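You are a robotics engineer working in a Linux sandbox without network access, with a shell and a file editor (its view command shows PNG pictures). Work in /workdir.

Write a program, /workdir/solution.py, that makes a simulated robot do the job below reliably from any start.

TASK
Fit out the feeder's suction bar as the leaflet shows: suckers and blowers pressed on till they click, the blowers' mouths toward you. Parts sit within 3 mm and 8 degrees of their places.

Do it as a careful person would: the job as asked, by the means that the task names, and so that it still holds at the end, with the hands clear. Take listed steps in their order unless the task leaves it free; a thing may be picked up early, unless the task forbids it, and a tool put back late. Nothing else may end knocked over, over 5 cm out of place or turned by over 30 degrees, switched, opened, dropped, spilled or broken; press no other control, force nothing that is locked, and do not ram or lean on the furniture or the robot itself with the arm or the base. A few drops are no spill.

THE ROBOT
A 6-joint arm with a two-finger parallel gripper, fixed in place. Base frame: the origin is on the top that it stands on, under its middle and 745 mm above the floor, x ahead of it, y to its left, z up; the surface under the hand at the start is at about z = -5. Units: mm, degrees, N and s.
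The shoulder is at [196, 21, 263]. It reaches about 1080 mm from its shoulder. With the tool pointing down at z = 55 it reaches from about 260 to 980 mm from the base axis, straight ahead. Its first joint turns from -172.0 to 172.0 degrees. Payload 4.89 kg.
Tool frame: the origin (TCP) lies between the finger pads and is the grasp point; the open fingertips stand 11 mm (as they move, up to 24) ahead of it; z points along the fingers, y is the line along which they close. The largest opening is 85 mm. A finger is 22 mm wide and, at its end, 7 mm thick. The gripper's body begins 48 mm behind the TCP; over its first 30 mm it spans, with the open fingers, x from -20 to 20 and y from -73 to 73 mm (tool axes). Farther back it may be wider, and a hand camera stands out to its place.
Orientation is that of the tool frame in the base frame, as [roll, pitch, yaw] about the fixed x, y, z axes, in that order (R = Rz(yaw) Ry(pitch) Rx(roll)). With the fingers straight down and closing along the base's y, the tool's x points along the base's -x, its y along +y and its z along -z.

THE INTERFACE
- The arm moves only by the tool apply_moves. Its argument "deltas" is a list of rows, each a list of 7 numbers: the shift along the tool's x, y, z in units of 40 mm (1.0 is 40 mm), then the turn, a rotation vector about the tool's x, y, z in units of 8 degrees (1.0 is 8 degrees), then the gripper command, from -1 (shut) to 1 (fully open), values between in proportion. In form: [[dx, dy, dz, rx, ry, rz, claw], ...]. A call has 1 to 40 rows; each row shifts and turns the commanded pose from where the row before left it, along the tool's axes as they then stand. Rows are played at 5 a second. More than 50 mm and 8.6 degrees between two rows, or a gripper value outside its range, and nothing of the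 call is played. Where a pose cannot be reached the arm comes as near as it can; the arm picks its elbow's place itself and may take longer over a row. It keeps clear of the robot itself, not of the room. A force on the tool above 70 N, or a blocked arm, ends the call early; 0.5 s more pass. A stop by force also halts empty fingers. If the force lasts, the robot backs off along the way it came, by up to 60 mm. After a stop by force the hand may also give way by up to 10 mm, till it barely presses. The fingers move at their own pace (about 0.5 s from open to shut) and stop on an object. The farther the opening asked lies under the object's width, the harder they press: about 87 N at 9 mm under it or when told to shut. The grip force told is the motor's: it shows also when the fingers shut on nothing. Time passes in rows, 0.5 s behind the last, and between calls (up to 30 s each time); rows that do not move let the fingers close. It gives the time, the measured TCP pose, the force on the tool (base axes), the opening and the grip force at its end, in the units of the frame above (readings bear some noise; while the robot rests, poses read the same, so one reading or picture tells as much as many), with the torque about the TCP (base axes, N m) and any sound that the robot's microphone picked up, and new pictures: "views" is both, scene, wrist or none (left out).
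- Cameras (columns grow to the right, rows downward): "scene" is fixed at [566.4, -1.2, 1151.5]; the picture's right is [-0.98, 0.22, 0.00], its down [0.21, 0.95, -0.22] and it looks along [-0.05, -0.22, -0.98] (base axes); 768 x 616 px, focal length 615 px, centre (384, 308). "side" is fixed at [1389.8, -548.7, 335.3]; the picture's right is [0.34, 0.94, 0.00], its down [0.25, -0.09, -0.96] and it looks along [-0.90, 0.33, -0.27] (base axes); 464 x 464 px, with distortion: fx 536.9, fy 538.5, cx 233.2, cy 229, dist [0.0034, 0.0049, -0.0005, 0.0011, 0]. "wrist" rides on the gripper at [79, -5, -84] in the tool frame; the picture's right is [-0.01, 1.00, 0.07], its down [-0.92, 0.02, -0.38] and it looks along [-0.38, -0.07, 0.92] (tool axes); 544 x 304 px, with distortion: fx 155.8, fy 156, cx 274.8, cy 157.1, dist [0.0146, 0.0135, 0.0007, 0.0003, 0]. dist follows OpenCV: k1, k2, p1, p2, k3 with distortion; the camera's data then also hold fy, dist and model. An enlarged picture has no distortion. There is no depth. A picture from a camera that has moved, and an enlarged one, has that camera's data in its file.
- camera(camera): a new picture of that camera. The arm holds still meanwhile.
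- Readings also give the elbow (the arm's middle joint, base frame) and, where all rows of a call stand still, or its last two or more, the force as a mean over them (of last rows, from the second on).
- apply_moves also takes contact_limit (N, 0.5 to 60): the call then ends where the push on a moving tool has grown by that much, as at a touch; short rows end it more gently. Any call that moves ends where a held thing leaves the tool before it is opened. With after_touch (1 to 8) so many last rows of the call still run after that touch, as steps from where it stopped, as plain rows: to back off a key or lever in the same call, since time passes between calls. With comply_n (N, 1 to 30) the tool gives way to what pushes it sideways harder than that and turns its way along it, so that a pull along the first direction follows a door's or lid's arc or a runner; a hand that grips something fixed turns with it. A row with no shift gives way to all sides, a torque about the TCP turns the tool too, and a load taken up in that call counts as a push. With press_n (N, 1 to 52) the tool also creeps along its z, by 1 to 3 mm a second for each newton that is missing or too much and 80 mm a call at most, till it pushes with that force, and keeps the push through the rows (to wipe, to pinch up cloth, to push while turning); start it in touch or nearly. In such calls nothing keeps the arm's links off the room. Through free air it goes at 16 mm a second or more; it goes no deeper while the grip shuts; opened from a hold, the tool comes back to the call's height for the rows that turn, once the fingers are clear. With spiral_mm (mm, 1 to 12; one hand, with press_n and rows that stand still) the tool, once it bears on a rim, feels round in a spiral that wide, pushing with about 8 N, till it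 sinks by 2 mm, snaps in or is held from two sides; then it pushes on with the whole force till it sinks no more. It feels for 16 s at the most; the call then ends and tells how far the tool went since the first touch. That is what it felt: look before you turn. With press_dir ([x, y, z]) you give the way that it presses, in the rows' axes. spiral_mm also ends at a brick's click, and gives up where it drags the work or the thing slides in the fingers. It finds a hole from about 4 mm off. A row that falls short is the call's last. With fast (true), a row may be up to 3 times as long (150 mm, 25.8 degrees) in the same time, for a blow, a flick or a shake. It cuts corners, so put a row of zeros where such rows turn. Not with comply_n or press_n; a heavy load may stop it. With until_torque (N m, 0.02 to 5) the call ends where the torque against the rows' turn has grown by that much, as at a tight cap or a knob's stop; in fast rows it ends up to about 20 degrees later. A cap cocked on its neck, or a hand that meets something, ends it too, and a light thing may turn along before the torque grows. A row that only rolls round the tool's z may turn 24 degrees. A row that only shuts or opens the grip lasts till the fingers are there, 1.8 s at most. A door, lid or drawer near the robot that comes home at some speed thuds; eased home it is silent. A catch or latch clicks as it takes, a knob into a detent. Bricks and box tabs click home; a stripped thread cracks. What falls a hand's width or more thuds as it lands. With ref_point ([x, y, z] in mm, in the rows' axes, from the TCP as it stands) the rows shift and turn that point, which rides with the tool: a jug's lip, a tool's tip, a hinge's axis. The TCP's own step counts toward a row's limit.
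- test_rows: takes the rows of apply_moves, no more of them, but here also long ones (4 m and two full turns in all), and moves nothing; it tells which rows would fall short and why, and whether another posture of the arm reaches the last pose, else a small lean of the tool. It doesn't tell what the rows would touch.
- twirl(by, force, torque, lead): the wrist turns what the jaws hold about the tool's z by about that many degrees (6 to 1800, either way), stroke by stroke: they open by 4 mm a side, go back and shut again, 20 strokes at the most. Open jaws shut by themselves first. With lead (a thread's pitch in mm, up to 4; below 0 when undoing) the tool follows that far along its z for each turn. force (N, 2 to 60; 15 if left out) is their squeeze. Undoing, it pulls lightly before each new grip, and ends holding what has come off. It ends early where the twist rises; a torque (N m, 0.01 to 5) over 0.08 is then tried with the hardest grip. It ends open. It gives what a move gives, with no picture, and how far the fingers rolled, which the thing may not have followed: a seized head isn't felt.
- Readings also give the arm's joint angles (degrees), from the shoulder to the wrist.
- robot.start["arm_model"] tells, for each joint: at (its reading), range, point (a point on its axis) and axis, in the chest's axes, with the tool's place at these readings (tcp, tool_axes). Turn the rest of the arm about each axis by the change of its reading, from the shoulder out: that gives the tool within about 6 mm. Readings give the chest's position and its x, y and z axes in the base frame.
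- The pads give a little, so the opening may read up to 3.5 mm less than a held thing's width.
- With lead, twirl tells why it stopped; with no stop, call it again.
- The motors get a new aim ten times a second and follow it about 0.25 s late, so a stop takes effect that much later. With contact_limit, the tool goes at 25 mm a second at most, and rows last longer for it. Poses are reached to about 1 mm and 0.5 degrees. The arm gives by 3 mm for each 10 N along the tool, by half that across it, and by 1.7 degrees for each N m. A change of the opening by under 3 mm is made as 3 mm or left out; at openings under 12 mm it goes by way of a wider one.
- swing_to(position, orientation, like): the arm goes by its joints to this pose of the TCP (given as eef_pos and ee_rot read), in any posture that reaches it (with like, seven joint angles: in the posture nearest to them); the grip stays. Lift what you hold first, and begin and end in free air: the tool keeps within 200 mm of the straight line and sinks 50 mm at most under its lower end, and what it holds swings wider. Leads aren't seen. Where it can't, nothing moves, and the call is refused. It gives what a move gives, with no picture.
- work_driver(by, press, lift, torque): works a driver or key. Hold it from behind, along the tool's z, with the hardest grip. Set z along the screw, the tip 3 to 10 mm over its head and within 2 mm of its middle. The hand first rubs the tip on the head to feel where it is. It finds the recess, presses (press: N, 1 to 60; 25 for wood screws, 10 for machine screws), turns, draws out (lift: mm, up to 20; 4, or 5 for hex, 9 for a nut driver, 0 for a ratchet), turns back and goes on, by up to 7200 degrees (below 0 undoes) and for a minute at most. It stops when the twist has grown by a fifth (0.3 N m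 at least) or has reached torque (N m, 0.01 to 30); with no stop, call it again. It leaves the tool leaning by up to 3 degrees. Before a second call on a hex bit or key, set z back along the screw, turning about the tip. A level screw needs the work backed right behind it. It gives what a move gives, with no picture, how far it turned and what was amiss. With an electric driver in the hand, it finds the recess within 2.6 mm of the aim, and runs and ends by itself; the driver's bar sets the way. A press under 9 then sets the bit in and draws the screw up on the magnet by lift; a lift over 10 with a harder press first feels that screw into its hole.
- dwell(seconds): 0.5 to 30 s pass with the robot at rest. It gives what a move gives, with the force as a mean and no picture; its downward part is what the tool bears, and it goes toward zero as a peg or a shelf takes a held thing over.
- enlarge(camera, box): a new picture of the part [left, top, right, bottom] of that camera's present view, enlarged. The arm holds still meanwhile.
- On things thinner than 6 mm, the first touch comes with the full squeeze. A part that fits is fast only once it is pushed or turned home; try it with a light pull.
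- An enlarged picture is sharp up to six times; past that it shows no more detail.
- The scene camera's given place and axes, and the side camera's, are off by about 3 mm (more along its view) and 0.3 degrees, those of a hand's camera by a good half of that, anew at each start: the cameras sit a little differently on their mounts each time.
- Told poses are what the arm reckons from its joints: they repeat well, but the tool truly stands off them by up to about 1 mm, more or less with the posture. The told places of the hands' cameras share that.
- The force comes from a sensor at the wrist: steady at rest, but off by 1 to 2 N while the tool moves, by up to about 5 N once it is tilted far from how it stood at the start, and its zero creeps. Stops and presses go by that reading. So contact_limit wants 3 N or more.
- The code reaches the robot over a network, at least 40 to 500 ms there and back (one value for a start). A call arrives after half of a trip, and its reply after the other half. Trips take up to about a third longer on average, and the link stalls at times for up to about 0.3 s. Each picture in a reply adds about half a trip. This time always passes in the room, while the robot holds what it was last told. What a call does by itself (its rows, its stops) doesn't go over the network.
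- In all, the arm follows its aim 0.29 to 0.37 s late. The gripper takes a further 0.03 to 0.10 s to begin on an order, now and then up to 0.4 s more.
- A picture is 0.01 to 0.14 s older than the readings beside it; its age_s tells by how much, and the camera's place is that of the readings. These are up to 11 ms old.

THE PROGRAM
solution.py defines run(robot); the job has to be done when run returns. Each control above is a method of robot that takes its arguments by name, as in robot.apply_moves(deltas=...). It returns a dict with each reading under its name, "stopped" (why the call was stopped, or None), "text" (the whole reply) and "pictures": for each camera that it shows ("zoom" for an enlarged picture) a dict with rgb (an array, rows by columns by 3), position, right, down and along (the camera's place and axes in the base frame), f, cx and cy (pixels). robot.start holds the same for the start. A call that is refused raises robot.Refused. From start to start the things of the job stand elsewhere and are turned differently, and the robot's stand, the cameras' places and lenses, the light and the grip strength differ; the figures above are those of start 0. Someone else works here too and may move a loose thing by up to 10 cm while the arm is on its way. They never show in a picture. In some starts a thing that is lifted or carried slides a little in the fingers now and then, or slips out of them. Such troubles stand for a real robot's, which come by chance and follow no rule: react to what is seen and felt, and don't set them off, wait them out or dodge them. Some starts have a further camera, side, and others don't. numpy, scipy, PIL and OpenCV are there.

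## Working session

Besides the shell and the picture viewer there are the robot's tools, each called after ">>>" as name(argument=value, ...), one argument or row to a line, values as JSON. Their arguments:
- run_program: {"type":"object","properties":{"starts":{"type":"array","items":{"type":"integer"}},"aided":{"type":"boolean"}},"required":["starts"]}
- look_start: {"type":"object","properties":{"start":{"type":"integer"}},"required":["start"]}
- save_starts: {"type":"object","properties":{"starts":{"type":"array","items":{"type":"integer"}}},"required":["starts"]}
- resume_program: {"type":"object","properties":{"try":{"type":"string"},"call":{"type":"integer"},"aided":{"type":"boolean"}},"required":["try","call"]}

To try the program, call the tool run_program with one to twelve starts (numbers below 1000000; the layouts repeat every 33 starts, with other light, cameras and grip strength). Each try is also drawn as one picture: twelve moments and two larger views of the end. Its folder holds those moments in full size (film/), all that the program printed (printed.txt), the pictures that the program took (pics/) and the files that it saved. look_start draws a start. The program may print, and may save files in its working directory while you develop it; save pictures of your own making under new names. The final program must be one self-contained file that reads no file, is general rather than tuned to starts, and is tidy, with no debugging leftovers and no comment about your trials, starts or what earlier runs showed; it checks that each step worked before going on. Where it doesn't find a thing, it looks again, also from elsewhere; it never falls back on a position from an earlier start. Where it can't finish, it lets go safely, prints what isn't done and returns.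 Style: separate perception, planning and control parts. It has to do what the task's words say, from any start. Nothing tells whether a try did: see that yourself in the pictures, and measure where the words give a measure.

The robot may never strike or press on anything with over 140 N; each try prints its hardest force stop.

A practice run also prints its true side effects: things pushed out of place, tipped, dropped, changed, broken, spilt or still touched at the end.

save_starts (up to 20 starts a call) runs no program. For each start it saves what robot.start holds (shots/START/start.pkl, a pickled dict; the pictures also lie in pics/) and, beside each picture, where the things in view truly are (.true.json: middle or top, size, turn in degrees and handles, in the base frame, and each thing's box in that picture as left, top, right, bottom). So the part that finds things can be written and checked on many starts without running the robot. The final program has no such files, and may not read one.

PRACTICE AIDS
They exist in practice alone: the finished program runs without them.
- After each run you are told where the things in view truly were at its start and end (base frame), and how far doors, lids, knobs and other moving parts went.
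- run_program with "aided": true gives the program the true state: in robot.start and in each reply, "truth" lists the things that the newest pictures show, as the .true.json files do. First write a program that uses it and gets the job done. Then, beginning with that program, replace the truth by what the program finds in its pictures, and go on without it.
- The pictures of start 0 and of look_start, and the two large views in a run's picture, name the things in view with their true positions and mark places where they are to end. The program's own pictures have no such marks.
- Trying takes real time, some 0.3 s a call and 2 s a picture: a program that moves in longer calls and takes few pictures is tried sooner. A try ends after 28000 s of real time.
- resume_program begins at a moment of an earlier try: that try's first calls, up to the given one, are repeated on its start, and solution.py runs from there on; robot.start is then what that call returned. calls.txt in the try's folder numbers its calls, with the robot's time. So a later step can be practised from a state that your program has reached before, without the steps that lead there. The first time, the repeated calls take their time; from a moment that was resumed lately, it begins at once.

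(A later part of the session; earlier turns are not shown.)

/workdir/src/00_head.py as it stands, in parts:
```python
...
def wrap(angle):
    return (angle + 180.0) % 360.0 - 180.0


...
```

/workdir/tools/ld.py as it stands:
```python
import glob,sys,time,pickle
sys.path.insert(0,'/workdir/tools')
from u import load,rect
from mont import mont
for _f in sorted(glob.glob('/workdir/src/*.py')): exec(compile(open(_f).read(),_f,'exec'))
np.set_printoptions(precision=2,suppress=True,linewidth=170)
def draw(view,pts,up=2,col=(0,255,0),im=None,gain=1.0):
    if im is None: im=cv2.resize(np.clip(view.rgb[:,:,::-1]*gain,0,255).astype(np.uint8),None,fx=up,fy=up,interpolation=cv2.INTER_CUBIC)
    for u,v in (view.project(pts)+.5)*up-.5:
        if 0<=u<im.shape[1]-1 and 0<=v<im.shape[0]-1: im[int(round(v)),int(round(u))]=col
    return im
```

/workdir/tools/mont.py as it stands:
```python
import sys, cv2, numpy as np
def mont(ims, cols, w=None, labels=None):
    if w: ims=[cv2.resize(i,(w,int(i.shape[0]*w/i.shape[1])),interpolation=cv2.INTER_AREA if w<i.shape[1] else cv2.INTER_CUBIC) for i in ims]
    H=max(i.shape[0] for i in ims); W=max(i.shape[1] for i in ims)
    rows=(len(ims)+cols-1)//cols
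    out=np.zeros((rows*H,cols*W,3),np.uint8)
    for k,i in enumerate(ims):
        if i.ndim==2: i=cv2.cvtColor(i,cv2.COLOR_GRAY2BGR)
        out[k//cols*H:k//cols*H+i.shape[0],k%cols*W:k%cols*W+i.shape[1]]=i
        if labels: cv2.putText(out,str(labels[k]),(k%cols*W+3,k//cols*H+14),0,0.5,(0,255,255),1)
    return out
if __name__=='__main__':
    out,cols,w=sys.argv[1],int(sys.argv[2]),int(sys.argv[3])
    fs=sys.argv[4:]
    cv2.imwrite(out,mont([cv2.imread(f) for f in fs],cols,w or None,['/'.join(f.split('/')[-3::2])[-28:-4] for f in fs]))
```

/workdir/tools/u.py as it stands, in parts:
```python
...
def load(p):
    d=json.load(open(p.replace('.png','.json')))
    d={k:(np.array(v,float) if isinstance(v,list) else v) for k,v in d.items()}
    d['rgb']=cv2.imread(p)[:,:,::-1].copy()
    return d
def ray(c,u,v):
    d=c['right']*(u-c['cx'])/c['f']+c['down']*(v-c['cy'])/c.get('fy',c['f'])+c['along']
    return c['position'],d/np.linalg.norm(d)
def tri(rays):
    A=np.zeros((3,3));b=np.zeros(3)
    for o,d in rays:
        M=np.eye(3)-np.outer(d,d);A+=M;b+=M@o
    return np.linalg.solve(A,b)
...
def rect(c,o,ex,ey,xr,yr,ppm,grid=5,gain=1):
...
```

>>> run_program(
  starts=[0],
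  aided=true,
)

```text
start 0: the program ran to its end; ended at 65 s after 59 calls; force stops 0; side effects: none; picture: runs/005_start0/film.png
truly, at the start (base frame, mm): long brass sleeve middle [531.0, -80.0, 8.0], turned -132.0 degrees; short steel sleeve middle [798.0, -338.0, 3.0], turned -162.0 degrees; long brass sleeve middle [112.0, -311.0, 8.0], turned 65.0 degrees; short steel sleeve middle [934.0, -396.0, 3.0], turned -165.0 degrees; big black sucker middle [629.0, -336.0, 6.0], turned -65.0 degrees; small blue sucker middle [488.0, -339.0, 6.0], turned 119.0 degrees; red blower middle [541.0, -192.0, 4.0], turned -31.0 degrees; big black sucker middle [336.0, -355.0, 6.0], turned 108.0 degrees; small blue sucker middle [366.0, -296.0, 6.0], turned -114.0 degrees; red blower middle [471.0, -104.0, 4.0], turned -9.0 degrees; drilled block middle [261.0, -407.0, 4.0], turned 148.0 degrees; feeder spares pack middle [77.0, -571.0, 25.0], turned -179.0 degrees
truly, at the end (base frame, mm): long brass sleeve middle [531.0, -80.0, 8.0], turned -132.0 degrees; short steel sleeve middle [798.0, -338.0, 3.0], turned -162.0 degrees; long brass sleeve middle [112.0, -311.0, 8.0], turned 65.0 degrees; short steel sleeve middle [934.0, -396.0, 3.0], turned -165.0 degrees; big black sucker middle [629.0, -336.0, 6.0], turned -65.0 degrees; small blue sucker middle [488.0, -339.0, 6.0], turned 119.0 degrees; red blower middle [541.0, -192.0, 4.0], turned -31.0 degrees; big black sucker middle [336.0, -355.0, 6.0], turned 108.0 degrees; small blue sucker middle [366.0, -296.0, 6.0], turned -114.0 degrees; red blower middle [463.0, -244.0, 51.0], turned -165.0 degrees; drilled block middle [261.0, -407.0, 4.0], turned 148.0 degrees; spray bottle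 middle [791.0, -96.0, 130.0], turned 10.0 degrees; leaflet middle [666.0, -576.0, 129.0], turned -169.0 degrees
0. ] F [-4.1, 2.3, 9.6] M [0.07, 0.21, 0.01] op 15.5 48.1  []
step t 48.7 p [ 464.9 -251.6   78.6] err [-0.3  0.3  3.8] [ 0.1 -0.1  0. ] F [-2.8, 2.1, 10.9] M [0.05, 0.1, 0.01] op 15.5 48.4  []
step t 49.9 p [ 464.8 -251.5   77.7] err [-0.4  0.4  3.9] [ 0.1 -0.1  0. ] F [-2.5, 1.5, 10.8] M [0.13, 0.08, 0.02] op 15.5 48.7  []
step t 51.1 p [ 465.1 -251.8   76.1] err [-0.1  0.1  3.3] [ 0.3 -0.  -0. ] F [-4.7, 2.1, 10.6] M [0.09, 0.16, 0.02] op 15.5 48.7  ['heard: snap']
step t 52.4 p [ 464.9 -251.7   75.9] err [-0.3  0.2  4.1] [ 0.1 -0.1  0. ] F [-2.9, 2.0, 10.5] M [0.08, 0.11, 0.02] op 15.5 48.4  []
step t 53.6 p [ 464.9 -251.8   75.1] err [-0.3  0.1  4.3] [ 0.1 -0.  -0. ] F [-3.2, 2.2, 11.2] M [0.09, 0.08, 0.02] op 15.5 48.9  []
step t 54.8 p [ 464.9 -251.8   75.1] err [-0.3  0.1  5.3] [ 0.1 -0.  -0. ] F [-3.4, 2.7, 13.4] M [0.1, 0.1, 0.02] op 15.5 49.2  []
step t 56.0 p [ 464.9 -251.9   75.1] err [-0.3  0.   6.3] [ 0.1 -0.  -0. ] F [-3.9, 2.7, 16.4] M [0.19, 0.1, 0.02] op 15.5 48.8  []
step t 57.3 p [ 464.9 -251.9   75.1] err [-0.3  0.   7.3] [ 0.1  0.1 -0. ] F [-4.5, 3.4, 18.9] M [0.18, 0.12, 0.01] op 15.5 48.4  []
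pull t 58.5 p [ 464.8 -251.7   75.1] err [-0.4  0.2 -3. ] [-0.  -0.1 -0.1] F [-0.1, 0.1, -2.8] M [-0.04, -0.06, 0.0] op 15.5 48.2  []
pull t 59.7 p [ 465.  -251.8   75.1] err [-0.2  0.1  0. ] [ 0.3 -0.  -0.1] F [-3.5, 1.6, 0.4] M [0.04, 0.09, 0.01] op 15.5 48.7  []
      {'name': 'red blower', 'centre': [464.0, -244.0, 50.0], 'size': [22.0, 32.0, 47.0], 'yaw': -174.0, 'tilt': 1, 'foot_top_z': [27.0, 74.0]}
twist t 61.0 p [ 465.  -251.8   75.1] err [-0.2  0.1  0. ] [ 0.3  0.  -0. ] F [-0.4, 0.6, 0.2] M [-0.04, -0.02, 0.01] op 15.5 48.4  []
      {'name': 'red blower', 'centre': [463.0, -244.0, 51.0], 'size': [22.0, 32.0, 47.0], 'yaw': -171.0, 'tilt': 1, 'foot_top_z': [27.0, 74.0]}
twist t 62.5 p [ 465.  -251.8   75.1] err [-0.2  0.1  0. ] [ 0.3 -0.  -0.1] F [0.2, 0.2, 0.2] M [-0.01, 0.02, 0.01] op 15.5 49.0  []
      {'name': 'red blower', 'centre': [463.0, -244.0, 51.0], 'size': [22.0, 32.0, 47.0], 'yaw': -165.0, 'tilt': 1, 'foot_top_z': [27.0, 74.0]}
 t 63.6 p [ 465.  -251.7   75.1] err [-0.2  0.2  0. ] [ 0.3 -0.  -0.1] F [0.2, 0.3, 0.3] M [-0.05, 0.04, 0.01] op 23.9 0.0  []
 t 64.6 p [ 465.5 -251.8  131.2] err [0.3 0.1 0.4] [ 0.2 -0.  -0.1] F [-0.2, -0.1, -0.5] M [0.01, -0.03, -0.02] op 23.9 0.0  []
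      {'name': 'red blower', 'centre': [463.0, -244.0, 51.0], 'size': [22.0, 32.0, 47.0], 'yaw': -165.0, 'tilt': 1, 'foot_top_z': [27.0, 74.0]}
```

```bash
cd /workdir; cat runs/005*/printed.txt | sed 's/err.*F/F/' | cut -c1-170 | head -42; python3 tools/mont.py /tmp/a.png 4 464 runs/005*/pics/*zoom.png
```

```text
 t 2.6 p [ 471.1 -202.9  303. ] F [0.0, 0.1, 0.0] M [-0.01, 0.0, 0.01] op 85.2 0.0  []
 t 5.8 p [ 471.  -103.6  140.4] F [0.0, -0.6, 0.6] M [0.07, -0.01, 0.02] op 25.1 0.1  []
 t 6.8 p [ 476.9 -114.9   75.1] F [-0.1, -0.1, 0.7] M [0.0, -0.01, 0.03] op 25.1 0.0  []
 t 8.0 p [523.9 -76.8  60.2] F [-0.4, -0.3, 0.2] M [0.04, -0.08, 0.01] op 25.1 0.1  []
 t 9.5 p [ 430.4 -153.1   60.3] F [0.6, 0.0, 0.0] M [0.0, 0.1, 0.01] op 25.1 0.2  []
 t 11.1 p [479.5 -99.3 102.5] F [0.1, -0.8, 1.0] M [0.17, 0.01, 0.02] op 25.1 0.1  []
 t 12.1 p [481.8 -84.2  47.9] F [0.3, -0.6, 1.5] M [0.19, 0.01, 0.03] op 25.1 0.0  []
down t 14.4 p [479.1 -99.7  22.2] F [0.6, -0.4, 1.8] M [0.21, 0.04, 0.01] op 25.1 0.1  []
grip t 16.0 p [479.2 -99.7  22.3] F [0.7, -0.2, 1.9] M [0.15, 0.07, 0.0] op 15.5 50.5  []
 t 17.2 p [479.  -99.7 122. ] F [0.3, -0.2, 0.7] M [0.12, 0.01, 0.01] op 15.5 51.3  []
      {'name': 'red blower', 'centre': [471.0, -104.0, 104.0], 'size': [22.0, 32.0, 47.0], 'yaw': -9.0, 'tilt': 90, 'foot_top_z': [91.0, 117.0]}
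 t 20.5 p [ 461.6 -270.9  136.5] F [0.7, 0.9, -0.2] M [-0.14, 0.07, 0.03] op 15.5 50.8  []
[-65.3, 35.4, 0.0, 98.2, 78.5, 61.0, 18.5]
 t 21.7 p [ 461.8 -270.9   78.7] F [1.1, 0.6, 0.0] M [-0.1, 0.1, 0.1] op 15.5 50.9  []
      {'name': 'red blower', 'centre': [457.0, -252.0, 73.0], 'size': [22.0, 32.0, 47.0], 'yaw': -92.0, 'tilt': 0, 'foot_top_z': [50.0, 97.0]}
insert t 24.6 p [ 461.7 -270.3   62.3] F [1.0, 0.9, 1.3] M [-0.08, 0.07, 0.06] op 15.5 51.0 stopped in row 11: the force on the tool changed by as much as was ask []
      {'name': 'red blower', 'centre': [457.0, -252.0, 57.0], 'size': [22.0, 32.0, 47.0], 'yaw': -92.0, 'tilt': 0, 'foot_top_z': [33.0, 81.0]}
 t 26.1 p [ 461.7 -270.3   62.2] F [1.2, 1.0, 0.2] M [-0.14, 0.09, 0.1] op 24.5 0.1  []
      {'name': 'red blower', 'centre': [457.0, -252.0, 57.0], 'size': [22.0, 32.0, 47.0], 'yaw': -92.0, 'tilt': 0, 'foot_top_z': [33.0, 81.0]}
 t 27.8 p [ 455.4 -308.8   85.1] F [0.8, 1.2, -0.2] M [-0.1, 0.08, 0.02] op 24.5 0.1  []
 t 28.8 p [ 456.4 -308.8  145. ] F [0.6, 0.4, -0.1] M [-0.08, 0.04, 0.01] op 24.5 0.1  []
 t 32.2 p [ 465.2 -251.9  151.2] F [-0.3, -0.1, 0.4] M [0.01, -0.06, 0.01] op 24.5 0.0  []
 t 33.0 p [ 465.6 -252.2  115.6] F [-0.1, -0.1, 0.3] M [-0.01, -0.02, 0.03] op 24.5 0.0  []
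      {'name': 'red blower', 'centre': [457.0, -252.0, 57.0], 'size': [22.0, 32.0, 47.0], 'yaw': -92.0, 'tilt': 0, 'foot_top_z': [33.0, 81.0]}
down t 35.7 p [ 465.1 -251.5   81.5] F [0.1, 0.2, 0.5] M [-0.02, 0.0, 0.01] op 24.5 0.2  []
grip t 37.1 p [ 465.2 -251.4   81.6] F [0.2, 0.2, 0.9] M [0.0, -0.01, 0.01] op 15.5 48.5  []
      {'name': 'red blower', 'centre': [457.0, -251.0, 57.0], 'size': [22.0, 32.0, 47.0], 'yaw': -95.0, 'tilt': 0, 'foot_top_z': [33.0, 81.0]}
twist t 39.9 p [ 465.  -251.7   81.4] F [-2.5, 0.7, 1.2] M [-0.01, 0.18, 0.02] op 15.5 48.8  []
      {'name': 'red blower', 'centre': [464.0, -244.0, 57.0], 'size': [22.0, 32.0, 47.0], 'yaw': -174.0, 'tilt': 1, 'foot_top_z': [33.0, 81.0]}
step t 41.2 p [ 465.1 -251.7   81.4] F [-2.7, 1.0, 1.3] M [-0.06, 0.11, 0.01] op 15.5 48.8  []
step t 42.5 p [ 464.9 -251.6   81.4] F [-1.3, 1.1, 3.3] M [-0.06, 0.06, 0.01] op 15.5 48.6  []
step t 43.8 p [ 464.7 -251.6   80.8] F [-1.8, 1.5, 5.8] M [-0.03, 0.07, 0.01] op 15.5 48.0  []
step t 45.0 p [ 464.9 -251.7   79.8] F [-3.8, 1.9, 7.0] M [0.02, 0.17, 0.01] op 15.5 48.2  []
step t 46.2 p [ 464.8 -251.7   79.6] F [-2.2, 1.8, 8.3] M [0.0, 0.1, 0.01] op 15.5 48.1  []
step t 47.5 p [ 465.1 -251.7   78.8] F [-4.1, 2.3, 9.6] M [0.07, 0.21, 0.01] op 15.5 48.1  []
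step t 48.7 p [ 464.9 -251.6   78.6] F [-2.8, 2.1, 10.9] M [0.05, 0.1, 0.01] op 15.5 48.4  []
step t 49.9 p [ 464.8 -251.5   77.7] F [-2.5, 1.5, 10.8] M [0.13, 0.08, 0.02] op 15.5 48.7  []
step t 51.1 p [ 465.1 -251.8   76.1] F [-4.7, 2.1, 10.6] M [0.09, 0.16, 0.02] op 15.5 48.7  ['heard: snap']
step t 52.4 p [ 464.9 -251.7   75.9] F [-2.9, 2.0, 10.5] M [0.08, 0.11, 0.02] op 15.5 48.4  []
step t 53.6 p [ 464.9 -251.8   75.1] F [-3.2, 2.2, 11.2] M [0.09, 0.08, 0.02] op 15.5 48.9  []
step t 54.8 p [ 464.9 -251.8   75.1] F [-3.4, 2.7, 13.4] M [0.1, 0.1, 0.02] op 15.5 49.2  []
step t 56.0 p [ 464.9 -251.9   75.1] F [-3.9, 2.7, 16.4] M [0.19, 0.1, 0.02] op 15.5 48.8  []
```

View /tmp/a.png

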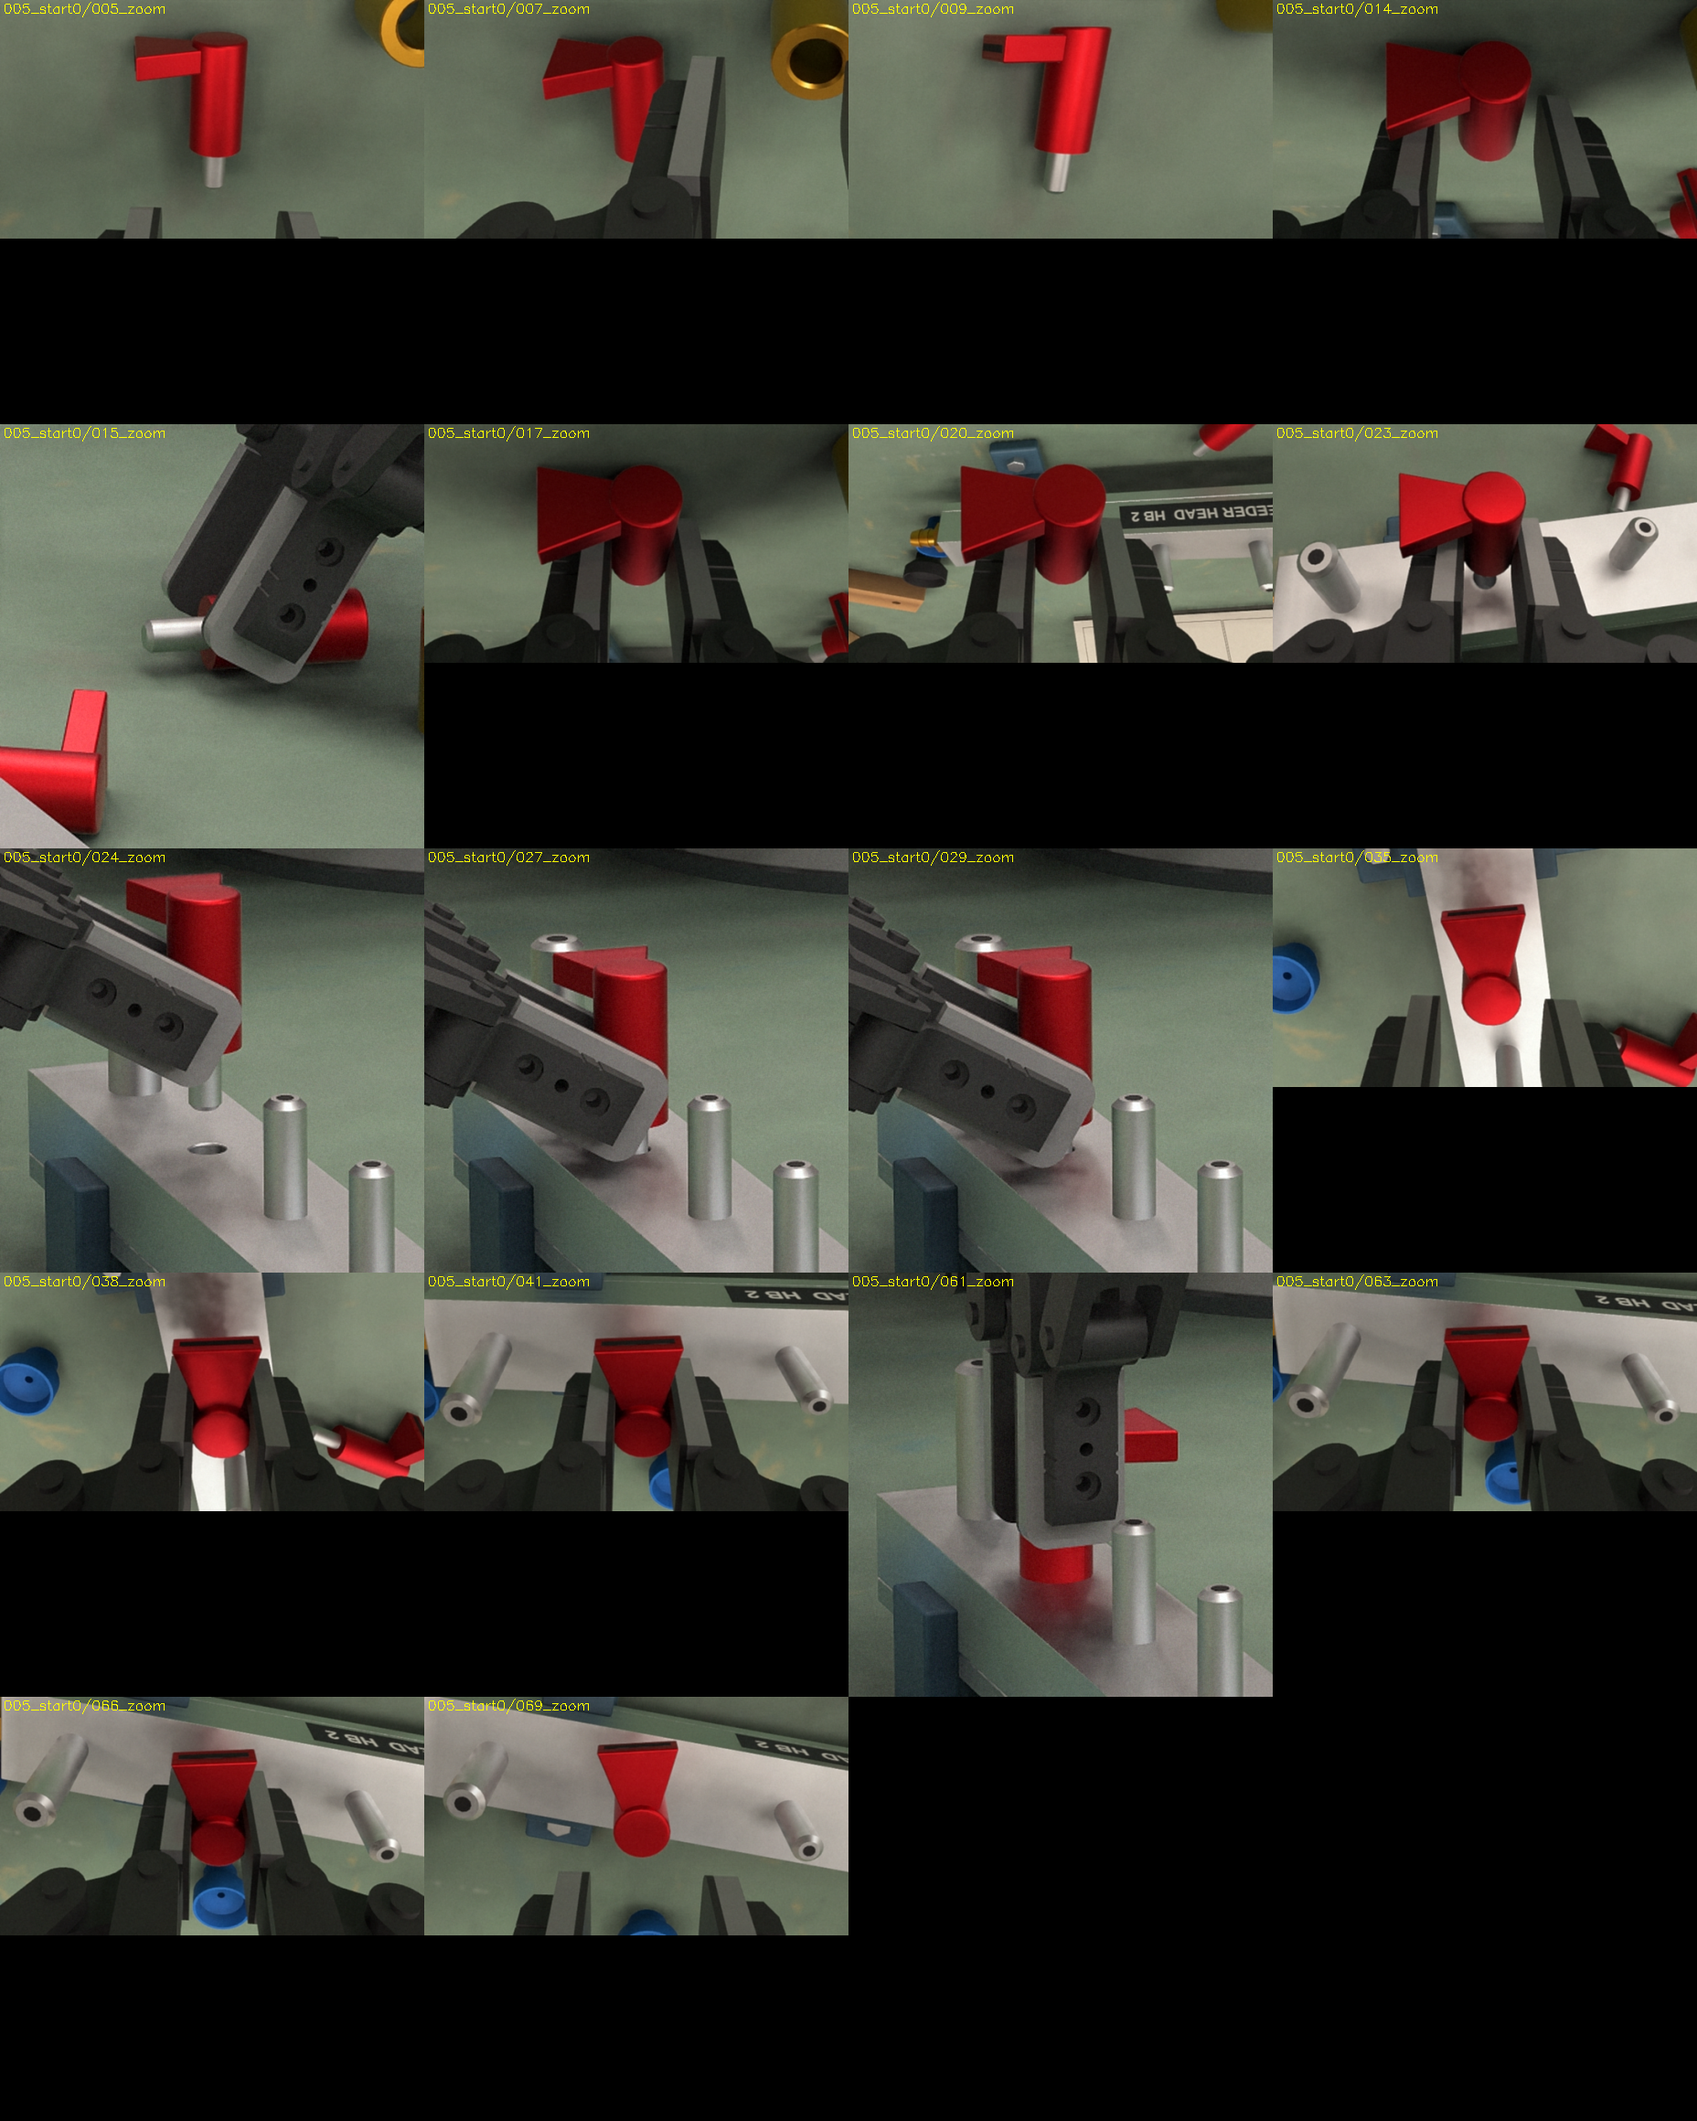

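```bash
cd /workdir && python3 - <<'EOF'
exec(open('tools/ld.py').read())
from u import ray,tri
# plate corners, start 1 and 7 (scene px are montage px *1.2)
def T(i,a,b):
    A=load(f'shots/{i}/pics/000_scene.png');B=load(f'shots/{i}/pics/000_side.png');return tri([ray(A,a[0]*1.2,a[1]*1.2),ray(B,*b)])
print(T(1,(222,215),(42,308)),T(18,(602,243),(467-4+0,335)),T(4,(446,234),(242,205)),T(3,(502,66),(218,195)))
ims=[rect(load(f'shots/{i}/pics/000_scene.png'),[0,0,100],X,Y,(-250,250),(-250,250),.9,50,1.3) for i in (1,5,4,7)]
cv2.imwrite('/tmp/a.png',mont(ims,4))
import json
for i in range(20):
    if i==4: continue
    c=load(f'shots/{i}/pics/000_scene.png');hsv=cv2.cvtColor(c['rgb'].astype(np.float32)/255,cv2.COLOR_RGB2HSV)
    o={}
    for t in json.load(open(f'shots/{i}/pics/000_scene.true.json'))['things']:
        l,tp,r,b=t['box'];k=t['name'].split()[-2] if ' ' in t['name'] else ''
        if k not in('brass','blue','black','red','drilled'): continue
        p=hsv[tp:b+1,l:r+1].reshape(-1,3)
        bg=np.median(hsv[max(tp-12,0):b+12,max(l-12,0):r+12].reshape(-1,3),0)
        q=p[np.argsort(p[:,2] if k=='black' else -p[:,1])[:len(p)//(2 if k=='black' else 4)]];q[:,0]=wrap(q[:,0]-120)+120
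        m=np.median(q,0);o[k]=f'{m[0]:4.0f} {m[1]:.2f} {m[2]/bg[2]:.2f}'
    m=np.median(hsv[200:450,250:550].reshape(-1,3),0)
    print(f'{i:2d} table {m[0]:.0f} {m[1]:.2f} {m[2]:.2f}',*[f'| {k} {o[k]}' for k in sorted(o)])
EOF
```

```text
[ 154.09 -218.16  113.83] [ 170.32 -310.66   94.35] [ 167.19 -211.62  121.4 ] [ 155.91 -224.28   94.04]
 0 table 100 0.15 0.39 | black   30 0.09 0.36 | blue  214 0.79 1.10 | brass   37 0.99 0.56 | drilled   28 0.54 1.29 | red   -2 0.85 1.58
 1 table 70 0.22 0.49 | black   33 0.17 0.44 | blue  219 0.75 1.01 | brass   47 0.73 0.72 | red    8 0.92 1.17
 2 table 106 0.19 0.43 | black   30 0.05 0.41 | blue  215 0.81 1.13 | brass   43 0.97 0.55 | drilled   30 0.49 1.53 | red    1 0.92 1.01
 3 table 116 0.15 0.41 | black   90 0.06 0.37 | blue  211 0.71 0.94 | brass   43 0.75 0.81 | drilled   29 0.41 1.32 | red   -5 0.78 1.37
 5 table 132 0.15 0.65 | black  180 0.07 0.34 | blue  218 0.66 0.87 | brass   50 0.66 0.47 | drilled   38 0.35 1.03 | red    6 0.76 0.76
 6 table 154 0.13 0.56 | black  220 0.06 0.35 | blue  214 0.80 0.71 | brass   37 0.95 0.36 | red   -6 0.79 0.79
 7 table 126 0.10 0.44 | black    0 0.08 0.46 | blue  216 0.87 1.07 | brass   39 0.97 0.68 | red   -1 0.87 1.61
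 8 table 111 0.21 0.66 | black  120 0.08 0.36 | blue  217 0.77 0.86 | brass   51 0.80 0.58 | red   10 0.90 1.08
 9 table 100 0.17 0.53 | black   40 0.09 0.38 | blue  214 0.75 1.05 | brass   44 0.89 0.50 | red    1 0.85 0.97
10 table 118 0.22 0.67 | black  108 0.09 0.35 | blue  218 0.73 0.81 | brass   54 0.84 0.43 | red   14 0.97 0.84Traceback (most recent call last):
  File "<stdin>", line 15, in <module>
KeyError: 'box'
```

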